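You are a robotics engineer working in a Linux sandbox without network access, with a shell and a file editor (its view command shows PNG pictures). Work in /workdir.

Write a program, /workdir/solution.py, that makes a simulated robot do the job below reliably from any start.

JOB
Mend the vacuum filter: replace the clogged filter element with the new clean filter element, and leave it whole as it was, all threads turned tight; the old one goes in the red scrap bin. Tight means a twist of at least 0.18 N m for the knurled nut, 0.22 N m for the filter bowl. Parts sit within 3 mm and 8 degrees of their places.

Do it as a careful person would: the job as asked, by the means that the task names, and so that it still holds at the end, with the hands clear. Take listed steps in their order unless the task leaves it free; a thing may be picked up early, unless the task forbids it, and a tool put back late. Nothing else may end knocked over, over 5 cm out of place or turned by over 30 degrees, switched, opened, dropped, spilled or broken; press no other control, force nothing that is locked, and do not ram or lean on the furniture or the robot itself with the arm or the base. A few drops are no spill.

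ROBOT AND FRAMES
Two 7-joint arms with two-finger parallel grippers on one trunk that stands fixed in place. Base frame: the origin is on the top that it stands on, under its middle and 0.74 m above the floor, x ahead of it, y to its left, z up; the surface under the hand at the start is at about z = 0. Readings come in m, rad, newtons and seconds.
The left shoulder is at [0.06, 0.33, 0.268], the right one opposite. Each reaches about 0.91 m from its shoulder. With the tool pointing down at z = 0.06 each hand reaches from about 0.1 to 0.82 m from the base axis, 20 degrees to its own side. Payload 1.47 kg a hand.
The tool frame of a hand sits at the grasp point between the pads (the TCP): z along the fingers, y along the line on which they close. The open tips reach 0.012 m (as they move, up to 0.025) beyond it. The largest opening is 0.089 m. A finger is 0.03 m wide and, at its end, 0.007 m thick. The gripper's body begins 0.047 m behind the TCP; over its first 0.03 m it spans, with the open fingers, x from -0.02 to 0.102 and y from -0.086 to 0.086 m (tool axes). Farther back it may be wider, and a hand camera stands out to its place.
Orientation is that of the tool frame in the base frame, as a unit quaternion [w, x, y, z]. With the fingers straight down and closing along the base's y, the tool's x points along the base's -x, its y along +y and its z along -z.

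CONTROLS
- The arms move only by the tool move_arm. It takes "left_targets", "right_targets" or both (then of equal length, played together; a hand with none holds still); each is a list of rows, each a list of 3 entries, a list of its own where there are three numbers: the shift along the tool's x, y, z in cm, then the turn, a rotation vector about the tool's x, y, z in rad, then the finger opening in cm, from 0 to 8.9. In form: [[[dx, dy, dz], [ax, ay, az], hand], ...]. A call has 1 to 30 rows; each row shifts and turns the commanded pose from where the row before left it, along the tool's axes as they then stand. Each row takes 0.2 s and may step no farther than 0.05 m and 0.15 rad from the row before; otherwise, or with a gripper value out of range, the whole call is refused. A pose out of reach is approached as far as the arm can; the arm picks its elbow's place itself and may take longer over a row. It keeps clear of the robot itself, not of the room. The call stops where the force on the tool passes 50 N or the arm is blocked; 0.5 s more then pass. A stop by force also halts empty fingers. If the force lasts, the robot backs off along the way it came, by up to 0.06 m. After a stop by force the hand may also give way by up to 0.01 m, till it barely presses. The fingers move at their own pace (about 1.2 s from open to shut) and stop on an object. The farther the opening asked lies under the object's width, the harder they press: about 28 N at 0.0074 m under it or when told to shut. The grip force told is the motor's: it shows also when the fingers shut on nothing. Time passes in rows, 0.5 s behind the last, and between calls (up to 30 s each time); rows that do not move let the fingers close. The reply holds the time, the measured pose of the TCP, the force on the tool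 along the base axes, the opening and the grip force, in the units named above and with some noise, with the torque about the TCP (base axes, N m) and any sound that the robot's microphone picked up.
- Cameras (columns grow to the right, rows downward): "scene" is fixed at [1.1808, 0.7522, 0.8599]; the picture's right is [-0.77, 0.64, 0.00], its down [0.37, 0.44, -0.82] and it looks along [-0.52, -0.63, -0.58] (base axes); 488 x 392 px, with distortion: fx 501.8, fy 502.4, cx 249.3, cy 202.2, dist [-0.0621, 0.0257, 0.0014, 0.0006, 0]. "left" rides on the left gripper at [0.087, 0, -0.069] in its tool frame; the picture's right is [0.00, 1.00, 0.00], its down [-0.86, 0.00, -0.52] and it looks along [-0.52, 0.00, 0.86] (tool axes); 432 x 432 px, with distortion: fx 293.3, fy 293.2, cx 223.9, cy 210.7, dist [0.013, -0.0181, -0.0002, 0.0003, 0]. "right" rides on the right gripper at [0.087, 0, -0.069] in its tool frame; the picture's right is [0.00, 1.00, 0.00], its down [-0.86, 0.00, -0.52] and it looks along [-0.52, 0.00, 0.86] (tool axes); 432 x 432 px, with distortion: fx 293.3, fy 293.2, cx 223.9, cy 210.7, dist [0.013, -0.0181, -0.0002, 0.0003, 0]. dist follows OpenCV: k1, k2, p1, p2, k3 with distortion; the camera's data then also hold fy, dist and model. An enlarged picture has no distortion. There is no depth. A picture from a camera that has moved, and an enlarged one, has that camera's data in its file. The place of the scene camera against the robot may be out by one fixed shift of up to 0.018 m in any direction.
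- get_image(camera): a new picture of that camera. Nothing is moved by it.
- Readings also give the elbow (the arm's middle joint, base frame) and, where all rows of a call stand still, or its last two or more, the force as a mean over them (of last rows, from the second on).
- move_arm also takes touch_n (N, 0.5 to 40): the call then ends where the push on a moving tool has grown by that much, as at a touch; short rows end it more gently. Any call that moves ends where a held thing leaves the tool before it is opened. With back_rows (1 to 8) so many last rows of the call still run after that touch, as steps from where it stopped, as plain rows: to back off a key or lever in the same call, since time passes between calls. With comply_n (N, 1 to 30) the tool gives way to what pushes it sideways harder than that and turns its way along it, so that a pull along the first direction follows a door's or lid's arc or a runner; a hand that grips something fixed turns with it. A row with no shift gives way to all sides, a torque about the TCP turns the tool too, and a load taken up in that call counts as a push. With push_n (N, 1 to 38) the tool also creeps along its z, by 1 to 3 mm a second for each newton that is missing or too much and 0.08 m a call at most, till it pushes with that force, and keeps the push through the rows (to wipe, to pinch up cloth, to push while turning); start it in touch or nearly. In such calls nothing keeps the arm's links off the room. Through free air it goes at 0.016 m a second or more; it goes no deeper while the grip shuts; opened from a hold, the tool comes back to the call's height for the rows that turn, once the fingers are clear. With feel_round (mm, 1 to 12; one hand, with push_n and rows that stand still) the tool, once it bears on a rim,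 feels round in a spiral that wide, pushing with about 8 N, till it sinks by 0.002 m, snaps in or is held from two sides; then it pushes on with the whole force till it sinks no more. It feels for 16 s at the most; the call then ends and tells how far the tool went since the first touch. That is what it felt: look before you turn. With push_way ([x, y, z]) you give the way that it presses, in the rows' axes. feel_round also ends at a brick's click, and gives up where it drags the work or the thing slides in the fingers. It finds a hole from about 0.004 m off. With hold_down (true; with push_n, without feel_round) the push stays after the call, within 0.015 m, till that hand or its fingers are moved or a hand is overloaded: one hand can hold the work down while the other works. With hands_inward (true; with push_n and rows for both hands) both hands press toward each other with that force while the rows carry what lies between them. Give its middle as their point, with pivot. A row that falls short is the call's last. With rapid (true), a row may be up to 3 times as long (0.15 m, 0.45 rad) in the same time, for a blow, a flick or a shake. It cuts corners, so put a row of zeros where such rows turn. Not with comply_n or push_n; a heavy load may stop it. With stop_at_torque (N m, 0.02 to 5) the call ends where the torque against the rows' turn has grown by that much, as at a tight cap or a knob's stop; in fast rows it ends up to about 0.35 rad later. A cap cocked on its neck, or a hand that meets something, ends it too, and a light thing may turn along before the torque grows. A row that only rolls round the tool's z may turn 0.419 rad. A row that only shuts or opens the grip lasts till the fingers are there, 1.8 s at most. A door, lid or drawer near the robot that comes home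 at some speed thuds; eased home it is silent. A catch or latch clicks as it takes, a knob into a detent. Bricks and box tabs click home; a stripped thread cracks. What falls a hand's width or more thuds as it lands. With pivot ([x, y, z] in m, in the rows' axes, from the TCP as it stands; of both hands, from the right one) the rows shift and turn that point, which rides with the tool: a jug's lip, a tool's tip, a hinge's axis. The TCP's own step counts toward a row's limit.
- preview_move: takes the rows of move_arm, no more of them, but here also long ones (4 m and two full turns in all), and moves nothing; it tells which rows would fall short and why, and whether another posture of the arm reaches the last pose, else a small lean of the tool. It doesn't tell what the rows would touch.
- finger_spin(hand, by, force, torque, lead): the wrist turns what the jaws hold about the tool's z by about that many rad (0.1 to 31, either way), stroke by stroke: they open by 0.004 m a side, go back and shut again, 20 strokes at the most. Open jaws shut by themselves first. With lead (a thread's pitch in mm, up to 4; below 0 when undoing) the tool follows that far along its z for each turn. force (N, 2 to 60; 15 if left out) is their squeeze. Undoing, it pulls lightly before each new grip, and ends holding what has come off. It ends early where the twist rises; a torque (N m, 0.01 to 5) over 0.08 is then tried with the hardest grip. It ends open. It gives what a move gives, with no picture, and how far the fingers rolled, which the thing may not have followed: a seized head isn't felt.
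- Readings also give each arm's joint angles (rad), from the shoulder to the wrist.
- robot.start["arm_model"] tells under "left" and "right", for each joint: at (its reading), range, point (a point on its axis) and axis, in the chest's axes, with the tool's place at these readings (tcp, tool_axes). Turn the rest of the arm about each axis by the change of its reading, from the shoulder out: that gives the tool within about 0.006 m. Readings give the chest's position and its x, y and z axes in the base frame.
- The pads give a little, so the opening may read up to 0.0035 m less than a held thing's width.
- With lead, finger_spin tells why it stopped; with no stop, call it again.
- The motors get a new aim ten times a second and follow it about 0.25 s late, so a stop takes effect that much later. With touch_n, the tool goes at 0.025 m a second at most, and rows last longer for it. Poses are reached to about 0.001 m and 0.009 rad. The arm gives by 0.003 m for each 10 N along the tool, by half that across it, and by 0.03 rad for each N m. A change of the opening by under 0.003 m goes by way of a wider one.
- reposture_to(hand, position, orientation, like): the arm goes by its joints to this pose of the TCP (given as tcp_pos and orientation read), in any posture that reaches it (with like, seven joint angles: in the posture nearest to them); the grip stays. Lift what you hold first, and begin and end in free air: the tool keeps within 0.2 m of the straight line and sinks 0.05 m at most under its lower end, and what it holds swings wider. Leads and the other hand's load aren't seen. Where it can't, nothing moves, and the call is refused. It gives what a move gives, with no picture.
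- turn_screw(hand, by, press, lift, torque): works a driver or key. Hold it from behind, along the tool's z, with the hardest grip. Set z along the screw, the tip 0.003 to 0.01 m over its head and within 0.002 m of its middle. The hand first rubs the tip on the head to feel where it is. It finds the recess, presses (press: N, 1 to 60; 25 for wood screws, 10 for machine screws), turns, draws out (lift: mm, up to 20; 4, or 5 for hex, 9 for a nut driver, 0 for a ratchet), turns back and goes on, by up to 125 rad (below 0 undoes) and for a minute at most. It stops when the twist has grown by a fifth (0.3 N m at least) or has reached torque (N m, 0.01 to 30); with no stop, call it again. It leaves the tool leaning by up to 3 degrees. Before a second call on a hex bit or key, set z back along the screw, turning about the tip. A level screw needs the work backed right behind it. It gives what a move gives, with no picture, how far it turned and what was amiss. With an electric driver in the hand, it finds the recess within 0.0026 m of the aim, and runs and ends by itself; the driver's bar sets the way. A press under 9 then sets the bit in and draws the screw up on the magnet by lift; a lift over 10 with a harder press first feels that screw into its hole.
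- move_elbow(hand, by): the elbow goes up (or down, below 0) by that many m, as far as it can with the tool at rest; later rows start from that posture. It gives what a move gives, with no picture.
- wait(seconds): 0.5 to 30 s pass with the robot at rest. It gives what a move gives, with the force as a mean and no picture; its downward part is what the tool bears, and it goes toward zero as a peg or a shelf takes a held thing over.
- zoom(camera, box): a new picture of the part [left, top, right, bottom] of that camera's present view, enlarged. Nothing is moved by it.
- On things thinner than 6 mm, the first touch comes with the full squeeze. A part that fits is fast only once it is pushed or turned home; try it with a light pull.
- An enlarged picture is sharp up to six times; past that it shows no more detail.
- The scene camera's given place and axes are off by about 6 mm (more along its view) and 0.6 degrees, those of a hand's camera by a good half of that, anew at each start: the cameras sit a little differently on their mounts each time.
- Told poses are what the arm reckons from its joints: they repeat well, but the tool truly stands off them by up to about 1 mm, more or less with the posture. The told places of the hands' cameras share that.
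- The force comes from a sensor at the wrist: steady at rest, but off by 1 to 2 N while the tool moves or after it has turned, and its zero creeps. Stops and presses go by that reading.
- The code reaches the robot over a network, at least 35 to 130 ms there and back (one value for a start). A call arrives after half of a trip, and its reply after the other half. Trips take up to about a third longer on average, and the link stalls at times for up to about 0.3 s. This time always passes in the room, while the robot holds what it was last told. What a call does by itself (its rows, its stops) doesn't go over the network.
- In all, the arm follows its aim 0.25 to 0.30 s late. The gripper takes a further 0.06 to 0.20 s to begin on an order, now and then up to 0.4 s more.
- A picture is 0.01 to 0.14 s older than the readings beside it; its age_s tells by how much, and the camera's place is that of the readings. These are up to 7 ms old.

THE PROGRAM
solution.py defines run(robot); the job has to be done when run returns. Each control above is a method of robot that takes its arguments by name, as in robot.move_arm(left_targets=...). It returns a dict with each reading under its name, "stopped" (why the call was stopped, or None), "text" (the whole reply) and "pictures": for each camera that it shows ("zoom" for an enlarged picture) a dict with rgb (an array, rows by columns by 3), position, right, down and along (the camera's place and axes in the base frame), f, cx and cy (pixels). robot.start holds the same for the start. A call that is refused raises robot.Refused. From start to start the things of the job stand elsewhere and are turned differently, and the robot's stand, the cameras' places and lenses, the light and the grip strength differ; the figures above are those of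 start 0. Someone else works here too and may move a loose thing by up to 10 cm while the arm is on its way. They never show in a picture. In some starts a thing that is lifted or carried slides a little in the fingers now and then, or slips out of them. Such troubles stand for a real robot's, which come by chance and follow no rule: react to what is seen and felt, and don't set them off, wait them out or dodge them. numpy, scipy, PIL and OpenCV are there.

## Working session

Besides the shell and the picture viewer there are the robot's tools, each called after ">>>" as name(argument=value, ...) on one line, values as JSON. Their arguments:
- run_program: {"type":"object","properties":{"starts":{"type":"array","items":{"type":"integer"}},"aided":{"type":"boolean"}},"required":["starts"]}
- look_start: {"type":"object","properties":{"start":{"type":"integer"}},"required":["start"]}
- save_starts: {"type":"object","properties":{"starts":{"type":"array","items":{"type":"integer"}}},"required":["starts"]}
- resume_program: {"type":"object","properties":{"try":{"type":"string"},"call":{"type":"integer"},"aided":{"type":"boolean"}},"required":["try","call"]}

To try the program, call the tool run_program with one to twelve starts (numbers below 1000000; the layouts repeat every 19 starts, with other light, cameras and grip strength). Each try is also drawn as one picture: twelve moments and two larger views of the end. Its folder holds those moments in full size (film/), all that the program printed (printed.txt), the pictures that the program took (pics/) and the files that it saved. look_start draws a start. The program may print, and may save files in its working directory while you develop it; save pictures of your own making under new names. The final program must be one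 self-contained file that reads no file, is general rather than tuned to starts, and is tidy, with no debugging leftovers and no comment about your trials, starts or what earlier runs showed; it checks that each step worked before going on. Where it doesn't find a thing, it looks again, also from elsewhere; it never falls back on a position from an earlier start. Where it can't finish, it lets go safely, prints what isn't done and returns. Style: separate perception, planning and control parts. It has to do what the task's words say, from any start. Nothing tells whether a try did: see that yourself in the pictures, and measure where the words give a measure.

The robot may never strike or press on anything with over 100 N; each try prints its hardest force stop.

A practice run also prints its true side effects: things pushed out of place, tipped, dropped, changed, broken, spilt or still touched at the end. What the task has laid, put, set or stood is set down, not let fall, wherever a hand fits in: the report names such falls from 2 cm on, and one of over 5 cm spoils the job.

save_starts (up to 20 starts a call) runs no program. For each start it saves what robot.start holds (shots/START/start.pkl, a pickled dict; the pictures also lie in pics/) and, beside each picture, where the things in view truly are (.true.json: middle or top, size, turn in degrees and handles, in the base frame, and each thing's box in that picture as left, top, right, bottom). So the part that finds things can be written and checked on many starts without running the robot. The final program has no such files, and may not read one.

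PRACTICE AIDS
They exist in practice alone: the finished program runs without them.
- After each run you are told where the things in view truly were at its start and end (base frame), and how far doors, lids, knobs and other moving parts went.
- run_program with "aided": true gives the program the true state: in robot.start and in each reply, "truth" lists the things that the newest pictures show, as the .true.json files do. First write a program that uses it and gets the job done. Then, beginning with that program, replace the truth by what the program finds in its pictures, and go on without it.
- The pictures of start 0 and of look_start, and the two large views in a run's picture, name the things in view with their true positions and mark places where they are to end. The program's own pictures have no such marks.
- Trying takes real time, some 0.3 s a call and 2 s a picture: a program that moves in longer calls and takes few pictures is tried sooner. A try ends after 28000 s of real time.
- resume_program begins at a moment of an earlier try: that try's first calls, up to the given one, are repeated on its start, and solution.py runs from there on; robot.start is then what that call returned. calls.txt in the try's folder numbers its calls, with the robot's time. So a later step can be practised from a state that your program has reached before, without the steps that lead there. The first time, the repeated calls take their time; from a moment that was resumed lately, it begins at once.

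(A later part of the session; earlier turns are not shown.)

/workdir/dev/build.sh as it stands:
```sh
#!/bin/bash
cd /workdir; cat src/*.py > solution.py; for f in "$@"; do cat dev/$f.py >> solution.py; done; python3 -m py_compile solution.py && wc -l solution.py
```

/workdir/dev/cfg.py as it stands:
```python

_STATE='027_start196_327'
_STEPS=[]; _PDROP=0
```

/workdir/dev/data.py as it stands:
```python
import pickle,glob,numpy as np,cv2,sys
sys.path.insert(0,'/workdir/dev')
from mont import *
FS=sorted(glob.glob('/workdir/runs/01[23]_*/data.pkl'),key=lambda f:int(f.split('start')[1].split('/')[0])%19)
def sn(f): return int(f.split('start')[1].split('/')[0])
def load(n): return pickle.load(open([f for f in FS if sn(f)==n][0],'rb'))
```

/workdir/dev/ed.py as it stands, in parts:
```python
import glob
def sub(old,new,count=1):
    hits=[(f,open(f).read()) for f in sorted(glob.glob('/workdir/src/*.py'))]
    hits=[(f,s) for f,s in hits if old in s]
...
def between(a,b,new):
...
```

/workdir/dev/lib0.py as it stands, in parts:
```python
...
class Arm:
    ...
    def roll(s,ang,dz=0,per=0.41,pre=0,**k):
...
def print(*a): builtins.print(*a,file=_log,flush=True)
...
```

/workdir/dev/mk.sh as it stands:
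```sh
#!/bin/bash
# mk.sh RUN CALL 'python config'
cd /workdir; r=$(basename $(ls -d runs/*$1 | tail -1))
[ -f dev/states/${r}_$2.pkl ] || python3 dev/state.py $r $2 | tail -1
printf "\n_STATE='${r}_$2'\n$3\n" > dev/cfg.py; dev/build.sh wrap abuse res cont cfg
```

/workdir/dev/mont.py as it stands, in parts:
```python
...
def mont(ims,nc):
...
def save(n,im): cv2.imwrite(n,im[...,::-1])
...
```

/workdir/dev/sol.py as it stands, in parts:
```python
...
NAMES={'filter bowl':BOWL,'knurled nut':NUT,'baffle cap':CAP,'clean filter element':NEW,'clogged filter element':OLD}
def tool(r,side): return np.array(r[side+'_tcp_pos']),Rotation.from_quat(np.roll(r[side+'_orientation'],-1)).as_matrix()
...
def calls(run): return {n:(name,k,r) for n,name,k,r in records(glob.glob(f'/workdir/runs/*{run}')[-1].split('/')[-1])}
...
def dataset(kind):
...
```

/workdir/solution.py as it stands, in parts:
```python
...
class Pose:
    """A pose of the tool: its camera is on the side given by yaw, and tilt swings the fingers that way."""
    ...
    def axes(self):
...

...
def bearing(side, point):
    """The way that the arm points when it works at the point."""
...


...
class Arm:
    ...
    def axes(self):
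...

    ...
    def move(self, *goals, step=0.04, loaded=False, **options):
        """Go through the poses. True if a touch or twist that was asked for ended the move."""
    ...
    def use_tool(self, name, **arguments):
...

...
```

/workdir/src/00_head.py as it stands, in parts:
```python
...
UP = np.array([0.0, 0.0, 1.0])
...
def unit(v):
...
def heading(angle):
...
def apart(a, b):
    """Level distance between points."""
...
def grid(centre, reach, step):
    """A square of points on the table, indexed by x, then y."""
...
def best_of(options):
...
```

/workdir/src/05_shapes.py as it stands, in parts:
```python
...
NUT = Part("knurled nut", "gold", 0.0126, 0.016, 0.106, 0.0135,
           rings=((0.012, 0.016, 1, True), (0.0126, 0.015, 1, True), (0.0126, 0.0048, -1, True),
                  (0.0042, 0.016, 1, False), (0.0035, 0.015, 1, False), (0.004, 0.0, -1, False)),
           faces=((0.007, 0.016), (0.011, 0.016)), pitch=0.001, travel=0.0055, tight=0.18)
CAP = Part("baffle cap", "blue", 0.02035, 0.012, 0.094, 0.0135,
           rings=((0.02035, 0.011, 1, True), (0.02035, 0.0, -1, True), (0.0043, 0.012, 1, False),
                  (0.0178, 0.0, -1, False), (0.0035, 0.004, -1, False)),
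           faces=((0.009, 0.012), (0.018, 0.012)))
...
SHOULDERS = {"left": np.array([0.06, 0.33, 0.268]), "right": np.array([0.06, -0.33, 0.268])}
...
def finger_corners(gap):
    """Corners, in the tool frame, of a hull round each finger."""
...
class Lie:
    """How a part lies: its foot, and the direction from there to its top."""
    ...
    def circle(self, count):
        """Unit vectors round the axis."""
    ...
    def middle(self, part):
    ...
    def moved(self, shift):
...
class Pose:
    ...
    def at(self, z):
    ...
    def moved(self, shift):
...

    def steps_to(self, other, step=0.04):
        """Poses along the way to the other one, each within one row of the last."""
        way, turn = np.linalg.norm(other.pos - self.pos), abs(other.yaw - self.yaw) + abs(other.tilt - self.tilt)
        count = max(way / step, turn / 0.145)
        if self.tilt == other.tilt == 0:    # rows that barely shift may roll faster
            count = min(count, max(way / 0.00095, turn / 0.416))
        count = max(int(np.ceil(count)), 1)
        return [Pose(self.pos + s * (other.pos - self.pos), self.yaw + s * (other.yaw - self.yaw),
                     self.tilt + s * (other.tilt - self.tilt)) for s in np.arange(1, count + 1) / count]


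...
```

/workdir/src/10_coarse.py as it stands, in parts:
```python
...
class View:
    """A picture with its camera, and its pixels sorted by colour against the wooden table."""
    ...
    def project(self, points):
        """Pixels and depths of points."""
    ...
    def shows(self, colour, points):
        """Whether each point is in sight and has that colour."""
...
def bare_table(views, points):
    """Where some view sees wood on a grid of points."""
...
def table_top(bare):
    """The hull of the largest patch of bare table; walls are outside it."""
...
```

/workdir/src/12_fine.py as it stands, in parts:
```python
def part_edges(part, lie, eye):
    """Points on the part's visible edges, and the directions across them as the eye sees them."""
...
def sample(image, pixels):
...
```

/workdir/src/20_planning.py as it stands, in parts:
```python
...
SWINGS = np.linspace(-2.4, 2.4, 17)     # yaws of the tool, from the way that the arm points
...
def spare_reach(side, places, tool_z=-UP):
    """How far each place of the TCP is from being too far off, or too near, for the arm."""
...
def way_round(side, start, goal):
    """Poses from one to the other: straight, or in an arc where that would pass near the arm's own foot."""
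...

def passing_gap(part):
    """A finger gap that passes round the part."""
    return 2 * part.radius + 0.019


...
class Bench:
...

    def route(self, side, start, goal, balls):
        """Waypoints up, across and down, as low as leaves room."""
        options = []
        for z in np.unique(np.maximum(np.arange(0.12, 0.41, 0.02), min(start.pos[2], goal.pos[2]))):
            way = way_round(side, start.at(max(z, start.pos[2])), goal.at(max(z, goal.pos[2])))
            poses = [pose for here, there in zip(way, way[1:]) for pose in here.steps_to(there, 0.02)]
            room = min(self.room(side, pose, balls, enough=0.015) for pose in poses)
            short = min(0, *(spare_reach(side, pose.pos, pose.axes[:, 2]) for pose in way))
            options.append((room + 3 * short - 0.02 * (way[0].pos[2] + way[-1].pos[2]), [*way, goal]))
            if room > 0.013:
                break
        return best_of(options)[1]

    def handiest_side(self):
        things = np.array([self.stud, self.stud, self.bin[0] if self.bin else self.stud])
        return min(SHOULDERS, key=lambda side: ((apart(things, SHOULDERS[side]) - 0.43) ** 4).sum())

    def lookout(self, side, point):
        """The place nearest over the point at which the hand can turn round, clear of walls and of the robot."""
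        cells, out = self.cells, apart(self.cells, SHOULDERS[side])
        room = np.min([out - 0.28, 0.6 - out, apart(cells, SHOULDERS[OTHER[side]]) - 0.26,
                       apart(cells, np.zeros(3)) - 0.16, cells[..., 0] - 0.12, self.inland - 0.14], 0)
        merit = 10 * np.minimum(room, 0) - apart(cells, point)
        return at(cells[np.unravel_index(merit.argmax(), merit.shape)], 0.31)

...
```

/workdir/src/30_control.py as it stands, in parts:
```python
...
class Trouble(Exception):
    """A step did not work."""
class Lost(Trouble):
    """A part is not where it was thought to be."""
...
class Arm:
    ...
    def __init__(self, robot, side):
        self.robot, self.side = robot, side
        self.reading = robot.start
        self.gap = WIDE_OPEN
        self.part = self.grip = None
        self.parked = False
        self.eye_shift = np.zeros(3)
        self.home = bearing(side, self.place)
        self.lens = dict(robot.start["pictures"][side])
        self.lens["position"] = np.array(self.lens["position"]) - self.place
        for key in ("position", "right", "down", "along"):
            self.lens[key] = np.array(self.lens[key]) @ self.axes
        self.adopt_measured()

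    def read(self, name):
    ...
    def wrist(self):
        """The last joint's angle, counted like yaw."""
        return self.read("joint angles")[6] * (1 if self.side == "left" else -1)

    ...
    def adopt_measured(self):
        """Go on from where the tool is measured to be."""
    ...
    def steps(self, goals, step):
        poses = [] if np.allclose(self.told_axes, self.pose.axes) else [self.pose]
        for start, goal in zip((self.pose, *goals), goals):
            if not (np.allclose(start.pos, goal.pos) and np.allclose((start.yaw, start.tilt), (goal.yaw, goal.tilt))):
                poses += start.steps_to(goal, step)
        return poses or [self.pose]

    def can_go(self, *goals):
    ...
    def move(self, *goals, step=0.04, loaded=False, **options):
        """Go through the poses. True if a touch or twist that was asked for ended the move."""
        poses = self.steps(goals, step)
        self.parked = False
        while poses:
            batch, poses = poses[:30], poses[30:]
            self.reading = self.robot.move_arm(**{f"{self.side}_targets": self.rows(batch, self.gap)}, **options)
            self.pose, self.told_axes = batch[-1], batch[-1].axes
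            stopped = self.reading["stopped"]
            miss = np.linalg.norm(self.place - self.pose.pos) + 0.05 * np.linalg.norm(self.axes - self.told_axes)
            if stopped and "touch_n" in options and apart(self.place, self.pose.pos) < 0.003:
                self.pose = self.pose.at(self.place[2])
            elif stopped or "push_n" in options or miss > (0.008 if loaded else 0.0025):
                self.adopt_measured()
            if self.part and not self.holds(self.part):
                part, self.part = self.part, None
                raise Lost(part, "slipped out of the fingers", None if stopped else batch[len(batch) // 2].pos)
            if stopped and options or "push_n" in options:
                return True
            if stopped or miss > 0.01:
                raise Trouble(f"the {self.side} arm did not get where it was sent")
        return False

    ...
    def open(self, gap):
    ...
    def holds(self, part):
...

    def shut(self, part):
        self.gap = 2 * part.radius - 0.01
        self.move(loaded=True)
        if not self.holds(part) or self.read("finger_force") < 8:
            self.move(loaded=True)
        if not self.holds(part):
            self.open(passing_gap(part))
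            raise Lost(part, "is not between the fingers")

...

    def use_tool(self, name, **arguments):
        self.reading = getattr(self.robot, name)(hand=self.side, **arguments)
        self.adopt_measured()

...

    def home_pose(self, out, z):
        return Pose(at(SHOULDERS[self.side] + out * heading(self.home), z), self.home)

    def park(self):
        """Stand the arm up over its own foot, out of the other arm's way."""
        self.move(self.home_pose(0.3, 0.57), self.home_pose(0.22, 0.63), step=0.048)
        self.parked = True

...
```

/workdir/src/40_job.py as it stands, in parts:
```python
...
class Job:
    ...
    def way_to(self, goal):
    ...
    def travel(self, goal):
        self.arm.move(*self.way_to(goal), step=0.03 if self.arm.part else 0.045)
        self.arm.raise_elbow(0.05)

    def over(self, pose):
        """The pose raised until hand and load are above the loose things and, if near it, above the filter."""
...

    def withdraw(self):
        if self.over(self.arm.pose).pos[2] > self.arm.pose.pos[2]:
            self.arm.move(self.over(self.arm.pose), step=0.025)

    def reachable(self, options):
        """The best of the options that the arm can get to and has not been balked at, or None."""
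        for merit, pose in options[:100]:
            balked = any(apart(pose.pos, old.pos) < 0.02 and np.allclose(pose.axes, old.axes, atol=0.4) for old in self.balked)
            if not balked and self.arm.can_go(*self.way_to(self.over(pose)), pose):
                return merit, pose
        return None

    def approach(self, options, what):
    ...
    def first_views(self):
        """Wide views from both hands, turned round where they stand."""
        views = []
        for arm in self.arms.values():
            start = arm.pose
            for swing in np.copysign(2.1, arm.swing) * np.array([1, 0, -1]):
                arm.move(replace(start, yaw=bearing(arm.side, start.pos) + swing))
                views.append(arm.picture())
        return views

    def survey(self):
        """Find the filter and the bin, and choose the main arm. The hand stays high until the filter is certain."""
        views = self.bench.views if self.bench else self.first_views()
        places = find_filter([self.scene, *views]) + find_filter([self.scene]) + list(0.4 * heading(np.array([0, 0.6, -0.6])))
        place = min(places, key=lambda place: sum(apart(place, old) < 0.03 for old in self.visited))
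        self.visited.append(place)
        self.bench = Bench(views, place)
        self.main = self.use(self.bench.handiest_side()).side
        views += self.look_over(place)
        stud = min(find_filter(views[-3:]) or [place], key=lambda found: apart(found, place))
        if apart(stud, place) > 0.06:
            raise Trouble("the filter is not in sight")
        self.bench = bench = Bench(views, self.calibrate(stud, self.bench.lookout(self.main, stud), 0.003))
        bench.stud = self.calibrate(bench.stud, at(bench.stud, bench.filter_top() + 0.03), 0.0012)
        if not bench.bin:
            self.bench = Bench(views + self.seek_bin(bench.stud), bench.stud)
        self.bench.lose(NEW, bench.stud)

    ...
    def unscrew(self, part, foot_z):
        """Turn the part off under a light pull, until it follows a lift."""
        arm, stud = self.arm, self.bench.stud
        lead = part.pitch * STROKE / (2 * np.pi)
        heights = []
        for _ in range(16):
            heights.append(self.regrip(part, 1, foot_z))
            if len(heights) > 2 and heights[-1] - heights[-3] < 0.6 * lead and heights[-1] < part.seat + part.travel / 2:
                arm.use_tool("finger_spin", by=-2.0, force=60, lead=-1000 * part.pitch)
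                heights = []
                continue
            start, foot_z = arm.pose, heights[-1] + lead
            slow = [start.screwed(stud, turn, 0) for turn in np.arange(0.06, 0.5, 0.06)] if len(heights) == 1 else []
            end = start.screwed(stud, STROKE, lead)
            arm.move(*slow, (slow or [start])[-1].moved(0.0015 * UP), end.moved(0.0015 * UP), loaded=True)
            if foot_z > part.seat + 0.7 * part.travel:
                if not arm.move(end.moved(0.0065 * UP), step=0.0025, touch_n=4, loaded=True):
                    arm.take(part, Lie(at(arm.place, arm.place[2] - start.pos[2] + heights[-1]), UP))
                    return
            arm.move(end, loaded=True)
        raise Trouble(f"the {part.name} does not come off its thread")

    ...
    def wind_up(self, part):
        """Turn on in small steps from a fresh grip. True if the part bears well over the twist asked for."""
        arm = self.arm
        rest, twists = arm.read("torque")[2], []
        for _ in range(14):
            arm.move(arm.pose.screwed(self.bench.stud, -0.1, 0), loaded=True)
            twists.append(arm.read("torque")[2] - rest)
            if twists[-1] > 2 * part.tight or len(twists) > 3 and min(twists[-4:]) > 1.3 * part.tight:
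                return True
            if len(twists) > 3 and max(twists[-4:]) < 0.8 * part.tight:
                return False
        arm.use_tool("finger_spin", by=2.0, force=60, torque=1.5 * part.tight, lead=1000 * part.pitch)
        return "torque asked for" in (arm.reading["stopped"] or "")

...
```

```bash
cd /workdir/dev; cat state.py | head -60; cat t9.py | head -40; cat > t15.py <<'E'
from sol import *
import os
for d in sorted(glob.glob('/workdir/shots/*'),key=lambda s:int(s.split('/')[-1]))[:38]:
    s=pickle.load(open(d+'/start.pkl','rb')); print(d.split('/')[-1],np.round(s['pictures']['scene']['position'],2),end=' | ')
print()
C=calls('028_start196')
for n in C:
    if 'leant' in C[n][2]['text']: print(n,C[n][2]['right_elbow'])
ims=[]
for run in sorted(glob.glob('/workdir/runs/027*')):
    C=calls(run.split('/')[-1]); vs=[View(r['pictures'][k['camera']],hidden=finger_corners(0.089)@tool(r,k['camera'])[1].T+tool(r,k['camera'])[0]) if False else None for n,(nm,k,r) in C.items() if nm=='get_image'][:0]
    for n,(nm,k,r) in C.items():
        if nm=='get_image' and len(vs)<9:
            m=n-1
            while k['camera']+'_tcp_pos' not in C[m][2]: m-=1
            p,a=tool(C[m][2],k['camera']); vs.append(View(r['pictures'][k['camera']],hidden=finger_corners(0.089)@a.T+p))
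    cells=grid((0.35,0),0.8,0.005); im=np.zeros(cells.shape); w=np.zeros(cells.shape[:2])
    for v in vs:
        ok=v.shows('any',cells); im+=ok[...,None]*sample(v.rgb,v.project(cells)[0]); w+=ok
    im=np.uint8(im/np.maximum(w,1)[...,None]); top=table_top(bare_table(vs,cells))
    im[(top>0)^ndimage.binary_erosion(top)]=(0,255,0)
    for s in SHOULDERS.values(): im[apart(cells,s)<0.015]=(255,0,255)
    row=top[int((0.15+0.45)/0.005)]; print(run[-3:],cells[0,row>0,1][[0,-1]])
    ims.append(np.ascontiguousarray(im[::-1,::-1]))
save(mont(ims,4))
E
python3 t15.py
```

```text
"""state.py RUN CALL: replay the run's own program on its recording, dump the Job as it stands after that call."""
import sys, pickle, os, gc, numpy as np, tempfile
def records(run):
    out=[]
    with open(f'/workdir/runs/{run}/rec.pkl','rb') as f:
        try:
            while True: out.append(pickle.load(f))
        except EOFError: return out
class Stop(BaseException): pass
def plain(x):
    n=type(x).__name__
    if n=='Part': return ('@part',x.name)
    if n in('_Proxy','Fake'): return ('@robot',)
    if n in('Job','Arm','Bench','Lie','Pose','View'): return ('@obj',n,id(x),{k:plain(v) for k,v in vars(x).items() if k not in('colours','troubles')})
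    if isinstance(x,dict): return ('@dict',[(plain(k),plain(v)) for k,v in x.items()])
    if isinstance(x,list): return [plain(i) for i in x]
    if isinstance(x,tuple): return ('@tuple',[plain(i) for i in x])
    return x
if __name__=='__main__':
    run,N=sys.argv[1],int(sys.argv[2]); R=records(run)
    base=R[0][0]
    class Fake:
        class Refused(Exception): pass
        start=R[0][3]; n=0
        def __getattr__(s,name):
            def f(**k):
                s.n+=1
                if base+s.n>N: raise Stop
                assert R[s.n][1]==name,(s.n,name,R[s.n][1])
                if isinstance(R[s.n][3],str): raise Fake.Refused(R[s.n][3])
                return R[s.n][3]
            return f
    os.chdir(tempfile.mkdtemp())
    import types; m=types.ModuleType('sol'); sys.modules['sol']=m; G=m.__dict__
    exec(open(f'/workdir/runs/{run}/solution.py').read(),G)
    jobs=[]; init=G['Job'].__init__
    def grab(s,*a): jobs.append(s); init(s,*a)
    G['Job'].__init__=grab
    try: G['run'](Fake())
    except Stop: pass
    os.makedirs('/workdir/dev/states',exist_ok=True)
    pickle.dump(plain(jobs[-1]),open(f'/workdir/dev/states/{run}_{N}.pkl','wb'))
    j=jobs[-1]; print([p.name for p in j.bench.fitted],{p.name:l.foot.round(3) for p,l in j.bench.loose.items()},j.arm.side,j.arm.part and j.arm.part.name)
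from data import *
import time,types
m=types.ModuleType('sol'); sys.modules['sol']=m
exec(''.join(open(f).read() for f in sorted(glob.glob('/workdir/src/*.py'))),m.__dict__)
globals().update({k:v for k,v in m.__dict__.items() if not k.startswith('__')})
np.set_printoptions(precision=3,suppress=True,linewidth=200)
def V(x): return View(x['pic'],0,finger_corners(float(x['gap']))@x['R'].T+x['p'])
def one(f):
    d=pickle.load(open(f,'rb')); D=d['D']
    T={t['name']:t for x in D[::-1] for t in x['truth'] if 'centre' in t}
    vs=[V(D[i]) for i in (0,2,4,5,7,9,10,11,13)]
    t0=time.time()
    F=at(T['filter bowl']['centre'],0); b=Bench(vs,F); t1=time.time()
    b.lose(NEW,F); c=b.suspects(vs,NEW); t2=time.time()
    E=at(T['clean filter element']['centre'],0)
    b.note(NEW,Lie(E,UP)); main=b.handiest_side()
    out=[]
    for p in (BOWL,NUT,CAP):
        b.fitted.remove(p)
        grip=Lie((PAD+p.hold)*UP,-UP)
        o=b.resting_poses(main,main,p,grip,0.0)
        b.note(p,Lie(at(o[0][1].pos,0),UP)); out.append(round(float(o[0][0]),3))
    t3=time.time()
    sp={s:b.scrap_poses(s) for s in SHOULDERS}; t4=time.time()
    g={s:b.grip_poses(s,NEW,0.0,0.0) for s in SHOULDERS}; t5=time.time()
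    fm=lambda o:(round(float(o[0][0]),4),round(o[0][1].tilt,2)) if o else None
    msg=f"{sn(f)%19:2d} {sn(f)} {main} Eerr {[int(apart(p,E)*1e3) for p in c]} rest {out} scrap {[fm(sp[s]) for s in (main,OTHER[main])]} grip {[fm(g[s]) for s in (main,OTHER[main])]} look {int(1e3*apart(b.lookout(main,F),F))} {int(1e3*apart(b.lookout(main,E),E))} t {np.round(np.diff([t0,t1,t2,t3,t4,t5]),1)}"
    P=grid((.4,0),.6,.005); cl=b.clearance(main,P+.005*UP); im=np.dstack([np.clip(cl*2000+60,0,255)*(cl>0)]*3).astype(np.uint8)
    im[...,0][b.lookup(b.inland,P)<0.001]=120
    for p,col in((BOWL,(0,255,255)),(NUT,(255,200,0)),(CAP,(0,0,255)),(NEW,(255,0,255))): im[apart(P,b.loose[p].foot)<p.radius]=col
    im=im[::-1,::-1].copy(); cv2.putText(im,str(sn(f)%19)+main,(2,12),0,.4,(0,255,0))
    return msg,im
if __name__=='__main__':
    from multiprocessing import Pool
    R=Pool(4).map(one,FS)
    for r in R: print(r[0])
    save('/workdir/dev/m.png',mont([r[1] for r in R],7))
0 [1.18 0.75 0.86] | 1 [0.86 0.4  0.81] | 2 [-0.13 -0.19  0.89] | 3 [0.28 0.72 0.6 ] | 4 [-0.29 -0.43  0.68] | 5 [-0.14  0.3   0.8 ] | 6 [1.35 0.37 1.04] | 7 [-0.28 -0.53  0.86] | 8 [-0.16  0.31  0.87] | 9 [0.41 0.59 0.58] | 10 [-0.26 -0.21  0.76] | 11 [-0.28 -0.36  0.65] | 12 [ 0.17 -0.66  0.63] | 13 [0.98 0.44 0.78] | 14 [-0.15 -0.38  0.74] | 15 [0.16 0.64 0.67] | 16 [-0.32  0.19  0.85] | 17 [0.07 0.61 0.67] | 18 [1.24 0.42 0.6 ] | 
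336 [0.07, -0.3971, 0.558]
337 [0.0889, -0.2968, 0.5619]
190 [-0.475  0.42 ]
191 [-0.475  0.425]
192 [-0.52  0.8 ]
195 [-0.77   0.635]
196 [-0.485  0.42 ]
199 [-0.74  0.53]
201 [-0.735  0.54 ]
208 [-0.475  0.42 ]Traceback (most recent call last):
  File "/workdir/dev/t15.py", line 25, in <module>
    save(mont(ims,4))
    ~~~~^^^^^^^^^^^^^
TypeError: save() missing 1 required positional argument: 'im'
```

View /workdir/dev/m.png

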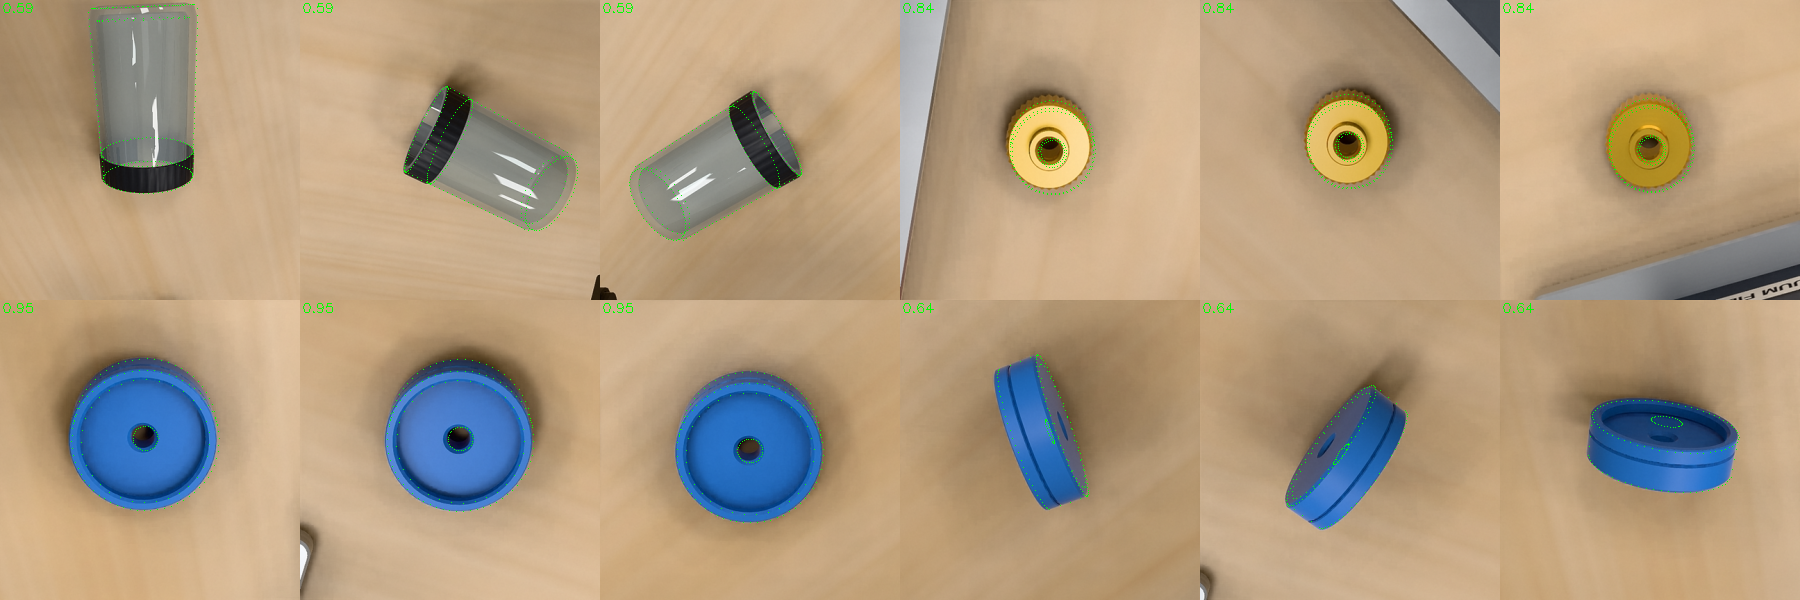

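```bash
cd /workdir/dev; sed -i "s/save(mont(ims,4))/save('m.png',mont(ims,4))/" t15.py; python3 t15.py >/dev/null
```

```text
(no output)
```

View /workdir/dev/m.png

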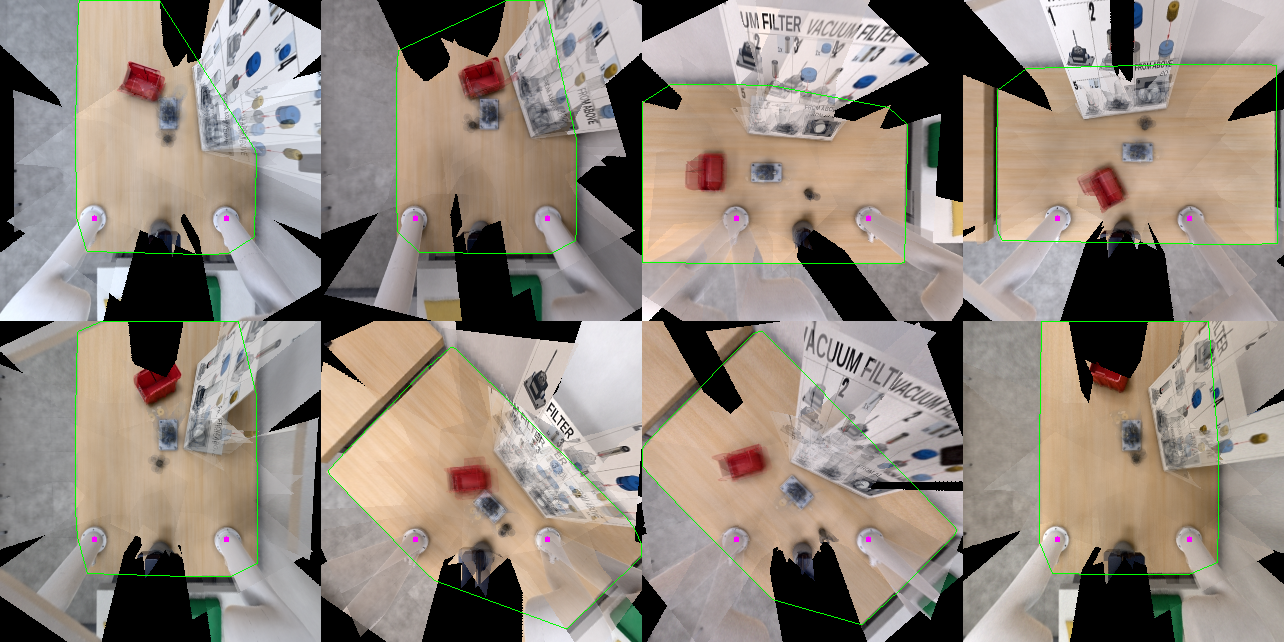

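```bash
cd /workdir; cat > dev/probe2.py <<'E'

def _go(arm, pose):
    s=1 if arm.side=='left' else -1
    b=bearing(arm.side,pose.pos)
    like=[-s*b,0.2,0,1.8,0,1.1-pose.tilt*np.cos(pose.yaw-b),s*(pose.yaw-b)]
    arm.use_tool('reposture_to',position=pose.pos.tolist(),orientation=np.roll(Rotation.from_matrix(pose.axes).as_quat(),1).tolist(),like=like)
    arm.pose,arm.told_axes=pose,pose.axes
def _e(arm,P): return np.round(np.r_[arm.place-P.pos,Rotation.from_matrix(arm.axes@P.axes.T).as_rotvec()]*1e3,1)
def _before(job):
    arm=job.arm; rng=np.random.default_rng(0)
    P=Pose(np.array([.48,-.04,.3]),0.5); _go(arm,P)
    for i in range(10):
        _go(arm,Pose(P.pos+rng.uniform(-.04,.04,3),P.yaw+rng.uniform(-1,1))); _go(arm,P)
        if i>5: 
            arm.use_tool('move_elbow',by=-0.02); arm.use_tool('move_elbow',by=0.2); arm.pose,arm.told_axes=P,P.axes
        e1=_e(arm,P); arm.move(); e3=_e(arm,P)
        arm.move(Pose(P.pos+[.03,.03,.03],0.9,0.1),P); print(e1,e3,_e(arm,P))
E
dev/mk.sh 027_start196 327 '_STEPS=[]; _PDROP=0'; cat dev/probe2.py >> solution.py
```

```text
1717 solution.py
```

>>> resume_program(try="027_start196", call=327)

```text
start 196: the program ran to its end; ended at 566 s after 49 calls; force stops 0; side effects: none; picture: runs/029_start196/film.png
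truly, at the start (base frame, m): clean filter element middle [0.441, 0.005, 0.028], turned 81.0 degrees; baffle cap middle [0.58, -0.04, 0.1], turned 180.0 degrees; knurled nut middle [0.58, -0.04, 0.114], turned 180.0 degrees; filter bowl middle [0.58, -0.04, 0.088], turned 180.0 degrees; clogged filter element middle [0.58, -0.04, 0.07], turned -180.0 degrees; red scrap bin top [0.809, -0.001, 0.003], turned -149.0 degrees
truly, at the end (base frame, m): clean filter element middle [0.58, -0.04, 0.07], turned 71.0 degrees; baffle cap middle [0.58, -0.04, 0.1], turned -104.0 degrees; knurled nut middle [0.361, 0.008, 0.013], turned 121.0 degrees; filter bowl middle [0.37, -0.119, 0.046], turned -17.0 degrees; clogged filter element middle [0.821, -0.004, 0.031], turned 38.0 degrees; red scrap bin top [0.809, -0.001, 0.003], turned -149.0 degrees; leaflet middle [0.703, -0.243, 0.133], turned 171.0 degrees; red scrap bin middle [0.803, 0.01, 0.038], turned -149.0 degrees
[ 0.2  0.4  0.6 -0.9 -4.4 -0.8] [ 0.2  0.4  0.3 -3.4 -2.9 -2.8] [-0.2 -0.8 -0.2  2.4 -1.4  3. ]
[-0.3 -0.1  0.4  3.9  1.  -4.7] [ 0.   0.2  0.6  3.9  1.  -0.8] [-0.1 -0.2  0.4  2.4 -1.4 -4.7]
[-0.1 -0.3  0.3 -1.9 -0.5 -2.8] [-0.1 -0.1  0.2 -1.9 -0.5 -4.7] [-0.1 -0.6 -0.2  0.   0.  -0.8]
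[-0.7  0.3 -0.1 -2.4  1.4  3.5] [ 0.1  0.   0.1 -0.5  1.9  1.1] [-0.3 -0.1 -0.3  2.4 -1.4  1.1]
[-0.2 -0.3 -0.4  2.4 -1.4 -2.8] [ 0.2 -0.1  0.   2.4 -1.4 -4.7] [ 0.   0.1  0.6 -0.9 -4.4 -2.8]
[ 0.5  0.   0.3 -2.9  3.4  1.1] [ 0.2 -0.3  0.3 -2.4  1.4  3. ] [ 0.2  0.1 -0.1  2.9 -3.4 -0.8]
[ 0.1 -0.3 -0.1  1.4  2.4 -0.8] [ 0.  -0.2 -0.3  1.4  2.4 -0.8] [-0.1  0.6  0.1 -0.5  1.9 -4.7]
[-0.1 -0.1  0.1 -2.4  1.4 -0.8] [-0.2 -0.1 -0.1 -2.4  1.4 -0.8] [0.3 0.1 0.7 1.4 2.4 5.5]
[ 0.  -0.2 -0.1 -3.9 -1.  -0.8] [-0.1 -0.2 -0.1 -1.9 -0.5 -0.8] [ 0.2  0.3 -0.2  3.9  1.  -2.8]
[ 0.2  0.  -0.1 -1.9 -0.5 -0.8] [ 0.2  0.  -0.1  0.5 -1.9 -0.8] [ 0.2 -0.5  0.2 -3.4 -2.9 -2.8]
```

```bash
cd /workdir/dev; cp -r ../src src_v2; cat > e1.py <<'E'
from ed import *
between('    def route(self, side, start, goal, balls):','    def lookout(','''    def route(self, side, start, goal, balls):
        """Waypoints up, across and down, as low as leaves room."""
        options = []
        heights = np.unique(np.maximum(np.arange(0.12, 0.41, 0.02), min(start.pos[2], goal.pos[2])))
        for z, share in product(heights, (0.5, 1, 0)):
            way = way_across(side, start.at(max(z, start.pos[2])), goal.at(max(z, goal.pos[2])), share)
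            poses = [pose for here, there in zip(way, way[1:]) for pose in here.steps_to(there, 0.02)]
            room = min(self.room(side, pose, balls, enough=0.015) for pose in poses)
            short = min(0, *(spare_reach(side, pose.pos, pose.axes[:, 2]) for pose in way))
            options.append((room + 3 * short - 0.02 * (way[0].pos[2] + way[-1].pos[2]), [*way, goal]))
            if room > 0.013 and not short:
                break
        return best_of(options)[1]

    def handiest_side(self, open_room):
        """The arm that best reaches filter and bin; of two that do about as well, the one toward the open room."""
        things = np.array([self.stud, self.stud, self.bin[0] if self.bin else self.stud])
        things[:, 1] += np.copysign(0.06, open_room[1])
        return min(SHOULDERS, key=lambda side: ((apart(things, SHOULDERS[side]) - 0.43) ** 4).sum())

''')
sub('''def passing_gap(part):''','''def way_across(side, start, goal, share):
    """Poses from one to the other. A large turn of the wrist is made on the spot, after that share of the way."""
    swings = [pose.yaw - bearing(side, pose.pos) for pose in (start, goal)]
    if abs(swings[0] - swings[1]) < 0.8:
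        return way_round(side, start, goal)
    place = start.pos + share * (goal.pos - start.pos)
    before, after = (Pose(place, bearing(side, place) + swing) for swing in swings)
    return way_round(side, start, before) + way_round(side, after, goal)


def passing_gap(part):''')
sub('''    def steps_to(self, other, step=0.04):''','''    def equals(self, other):
        return np.allclose([*self.pos, self.yaw, self.tilt], [*other.pos, other.yaw, other.tilt])

    def steps_to(self, other, step=0.04):''')
sub('''            if not (np.allclose(start.pos, goal.pos) and np.allclose((start.yaw, start.tilt), (goal.yaw, goal.tilt))):''','''            if not start.equals(goal):''')
sub('''        self.robot, self.side = robot, side
''','''        self.robot, self.side = robot, side
        self.sense = 1 if side == "left" else -1    # the joints of the two arms count in opposite ways
''')
sub('''self.read("joint angles")[6] * (1 if self.side == "left" else -1)''','''self.sense * self.read("joint angles")[6]''')
between('    def use_tool(self, name, **arguments):','    def home_pose(','''    def finger_spin(self, **arguments):
        self.reading = self.robot.finger_spin(hand=self.side, force=60, **arguments)
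        self.adopt_measured()

    def reposture(self, pose, like=None):
        """Go to the pose by the joints: near the given angles, or else with the elbow up and the wrist untwisted."""
        way = bearing(self.side, pose.pos)
        like = like or [-self.sense * way, 0.2, 0.0, 1.8, 0.0, 1.1, self.sense * (pose.yaw - way)]
        orientation = np.roll(Rotation.from_matrix(pose.axes).as_quat(), 1)
        self.reading = self.robot.reposture_to(hand=self.side, position=pose.pos.tolist(),
                                               orientation=orientation.tolist(), like=list(map(float, like)))
        self.pose, self.told_axes, self.parked = pose, pose.axes, False
        if self.reading["stopped"]:
            self.adopt_measured()
        self.check_load(pose.pos)
        if self.reading["stopped"]:
            raise Trouble(f"the {self.side} arm did not get where it was sent")

    def fly(self, pose):
        """Go to the pose through free air. The last joint alone makes a turn on the spot, so that the elbow stays."""
        if self.pose.equals(pose):
            return
        if self.pose.equals(replace(pose, yaw=self.pose.yaw)) and not pose.tilt:
            self.reposture(pose, [*self.read("joint angles")[:6], self.sense * (self.wrist + pose.yaw - self.pose.yaw)])
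        else:
            self.move(pose, step=0.025 if self.part else 0.045)

    def is_contorted(self):
        """Whether upper arm or forearm has rolled over, or the wrist is so straight that it soon might."""
        angles = self.read("joint angles")
        return max(abs(angles[2]), abs(angles[4])) > 1.5 or angles[5] < 0.25

    def raise_elbow(self, limit):
        """Bring the elbow back over the line from shoulder to hand, if it has strayed beyond the limit."""
        across = heading(bearing(self.side, self.place - 0.247 * self.axes[:, 2]) + np.pi / 2)
        if abs((self.read("elbow") - SHOULDERS[self.side]) @ across) > limit:
            self.reading = self.robot.move_elbow(hand=self.side, by=0.2)

''')
sub('''            if self.part and not self.holds(self.part):
                part, self.part = self.part, None
                raise Lost(part, "slipped out of the fingers", None if stopped else batch[len(batch) // 2].pos)
''','''            self.check_load(self.place if stopped else batch[len(batch) // 2].pos)
''')
sub('''    def shut(self, part):''','''    def check_load(self, near):
        if self.part and not self.holds(self.part):
            part, self.part = self.part, None
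            raise Lost(part, "slipped out of the fingers", near)

    def shut(self, part):''')
sub('''        self.move(self.home_pose(0.3, 0.57),''','''        self.fly(Pose(self.pose.pos, bearing(self.side, self.pose.pos)))
        self.move(self.home_pose(0.3, 0.57),''')
sub('arm.use_tool("finger_spin", by=-2.0, force=60, ','arm.finger_spin(by=-2.0, ')
sub('arm.use_tool("finger_spin", by=2.0, force=60, ','arm.finger_spin(by=2.0, ')
sub('''        self.arm.move(*self.way_to(goal), step=0.03 if self.arm.part else 0.045)
''','''        for pose in self.way_to(goal):
            self.arm.fly(pose)
''')
between('    def withdraw(self):','    def reachable(','''    def withdraw(self):
        """Lift the hand clear, and straighten out the arm if it needs it."""
        arm = self.arm
        arm.fly(self.over(arm.pose))
        if arm.is_contorted():
            higher = arm.pose.moved(max(0.22 - arm.place[2], 0.05) * UP)
            if arm.can_go(higher):
                arm.fly(higher)
            place = self.bench.lookout(arm.side, arm.place)
            arm.reposture(Pose(place, bearing(arm.side, place) + np.clip(arm.swing, SWINGS[0], SWINGS[-1])))

''')
sub('arm.move(replace(start, yaw=bearing(arm.side, start.pos) + swing))','arm.reposture(Pose(start.pos, bearing(arm.side, start.pos) + swing))')
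sub('self.bench.handiest_side()','self.bench.handiest_side(self.scene.eye)')
E
python3 e1.py; cd ..; dev/build.sh wrap
cd dev; cat > t16.py <<'E'
from sol import *
D=[d for d in dataset('zoom') if d[1] in (NUT,CAP)]
for i,d in enumerate(D): print(i,d[0],d[1].name,d[2],np.round((d[4]-d[2][0])*1e3))
E
python3 t16.py; grep -n "fit_anyhow\|>> examine" ../runs/027_start19[06]/log.txt | cut -c9-160 | grep -v element
```

```text
1695 solution.py
0 022_start140 knurled nut ([0.18, -0.005, 0.012], 156) [-2. -2. -2.]
1 025_start140 baffle cap ([0.318, -0.111, 0.006], 0) [-11.   4.   4.]
2 026_start100 knurled nut ([0.309, -0.093, 0.008], 180) [-0. -1.  2.]
3 026_start100 baffle cap ([0.39, -0.07, 0.1], 0) [-13.  24. -50.]
4 026_start100 baffle cap ([0.39, -0.07, 0.1], 0) [-1.  0. 10.]
5 026_start100 baffle cap ([0.428, -0.209, 0.006], 0) [52. 36.  4.]
6 026_start100 baffle cap ([0.428, -0.209, 0.006], 0) [71. 39. 14.]
7 026_start100 baffle cap ([0.428, -0.209, 0.006], 0) [63. 40.  4.]
8 026_start100 baffle cap ([0.428, -0.209, 0.006], 0) [91. 28.  4.]
9 026_start100 baffle cap ([0.428, -0.209, 0.006], 0) [67. 40.  4.]
10 026_start114 knurled nut ([-0.11, -0.306, 0.013], 90) [80. 28. 37.]
11 026_start114 knurled nut ([-0.11, -0.306, 0.013], 90) [689. 266. 111.]
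12 026_start114 knurled nut ([-0.11, -0.306, 0.013], 90) [80. 32. 37.]
13 026_start114 knurled nut ([-0.11, -0.306, 0.013], 90) [689. 266. 111.]
027_start190/log.txt:193:>> examine [knurled nut,[0.5195 0.0223 0.01  ]]
027_start190/log.txt:202:  = fit_anyhow [knurled nut] [0.6644,Lie[527.   27.8  10.6][-0.72 -0.69 -0.04]] 3.4s
027_start190/log.txt:220:>> examine [knurled nut,[0.495  0.0478 0.0103]]
027_start190/log.txt:227:  = fit_anyhow [knurled nut] [0.6952,Lie[504.4  57.   12.6][-0.73 -0.69 -0.  ]] 4.7s
027_start190/log.txt:392:>> examine [knurled nut,[0.4492 0.0096 0.008 ]]
027_start196/log.txt:233:>> examine [baffle cap,[0.4021 0.1059 0.01  ]]
027_start196/log.txt:240:  = fit_anyhow [baffle cap] [0.9518,Lie[402.6 105.4  12. ][ 0. -0. -1.]] 1.3s
027_start196/log.txt:334:>> examine [baffle cap,[0.3814 0.051  0.0204]]
027_start196/log.txt:344:  = fit_anyhow [baffle cap] [0.7769,Lie[379.7  45.9  20.4][0.64 0.76 0.  ]] 6.4s
027_start196/log.txt:382:>> examine [baffle cap,[0.4396 0.0239 0.01  ]]
027_start196/log.txt:391:  = fit_anyhow [baffle cap] [0.9159,Lie[437.8  25.6   0. ][-0. -0.  1.]] 1.0s
027_start196/log.txt:463:>> examine [knurled nut,[0.5098 0.0398 0.01  ]]
027_start196/log.txt:471:  = fit_anyhow [knurled nut] [0.8900,Lie[508.1  37.8  16. ][ 0. -0. -1.]] 1.0s
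027_start196/log.txt:509:>> examine [knurled nut,[0.361  0.0103 0.0126]]
```

```bash
cd /workdir/dev; cat >> sol.py <<'E'
import re,os
def nums(s): return np.array([float(x) for x in re.findall(r'-?\d+\.?\d*(?:e-?\d+)?',s)])
def exams(pattern):
    """(run, call, part, views, middle, logged match, logged lie) of each examine in the runs."""
    out=[]
    for d in sorted(glob.glob(f'/workdir/runs/{pattern}')):
        if not os.path.exists(d+'/exams.pkl'):
            res=[]; shift=None; z=[]; C=None
            for l in open(d+'/log.txt'):
                if '= stud' in l: shift=nums(l)[3:]
                elif l.startswith('>> examine'): name=l.split('[')[1].split(',')[0]; mid=nums(l); z=[]
                elif ' zoom ' in l: z.append(int(l.split()[0]))
                elif '= fit_anyhow' in l and shift is not None:
                    C=C or calls(d.split('/')[-1]); vs=[]
                    for n in z:
                        cam=C[n][1]['camera']; m=n-1
                        while isinstance(C[m][2],str) or cam+'_tcp_pos' not in C[m][2]: m-=1
                        vs.append((C[n][2]['pictures']['zoom'],tool(C[m][2],cam)[1]@shift))
                    res.append((z[0],name,vs,mid,nums(l)))
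            pickle.dump(res,open(d+'/exams.pkl','wb'))
        for n,name,vs,mid,x in pickle.load(open(d+'/exams.pkl','rb')):
            out.append((d.split('/')[-1],n,{p.name:p for p in NAMES.values()}[name],[View(*v) for v in vs],mid,x[0],Lie(x[1:4]/1e3,unit(x[4:7]))))
    return out
E
cat > t16.py <<'E'
from sol import *
E=[e for e in exams('02[2-7]*') if e[2] in (NUT,CAP) and e[5]>0.5]
for i,e in enumerate(E): print(i,e[0],e[1],e[2].name,e[5],e[6].axis)
def crop(v,p,lie,size=400):
    c,d=v.project(lie.middle(p)); h=(np.hypot(p.radius,p.height/2)+.002)*v.focal[0]/d; k=size/(2*h)
    im=cv2.warpAffine(v.rgb,np.array([[k,0,size/2-k*c[0]],[0,k,size/2-k*c[1]]]),(size,size),flags=cv2.INTER_CUBIC)
    for u,w in (v.project(part_edges(p,lie,v.eye)[0])[0]-c)*k+size/2: cv2.circle(im,(int(round(u)),int(round(w))),1,(255,0,0),-1)
    return im
if __name__=='__main__':
    save('m.png',mont([crop(v,E[i][2],E[i][6],300) for i in map(int,sys.argv[1:]) for v in E[i][3]] or [np.zeros((9,9,3),np.uint8)],6))
E
python3 t16.py
```

```text
0 022_start140 139 knurled nut 0.8717 [-0.     0.399 -0.917]
1 026_start100 149 knurled nut 0.838 [-0.  0.  1.]
2 026_start100 193 baffle cap 0.9845 [0. 0. 1.]
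3 026_start100 397 baffle cap 0.9468 [ 0.  0. -1.]
4 026_start100 418 baffle cap 0.641 [-0.319 -0.948 -0.   ]
5 026_start100 438 baffle cap 0.6136 [-0.319 -0.948  0.   ]
6 026_start100 465 baffle cap 0.633 [-0.319 -0.948  0.   ]
7 027_start190 136 knurled nut 0.6644 [-0.721 -0.691 -0.04 ]
8 027_start190 154 knurled nut 0.6952 [-0.727 -0.687 -0.   ]
9 027_start196 159 baffle cap 0.9518 [ 0. -0. -1.]
10 027_start196 218 baffle cap 0.7769 [0.644 0.765 0.   ]
11 027_start196 249 baffle cap 0.9159 [-0. -0.  1.]
12 027_start196 300 knurled nut 0.89 [ 0. -0. -1.]
13 027_start201 194 baffle cap 0.9242 [ 0. -0.  1.]
```

```bash
cd /workdir/dev; python3 t16.py 0 12 7 8 10 9 >/dev/null
```

```text
(no output)
```

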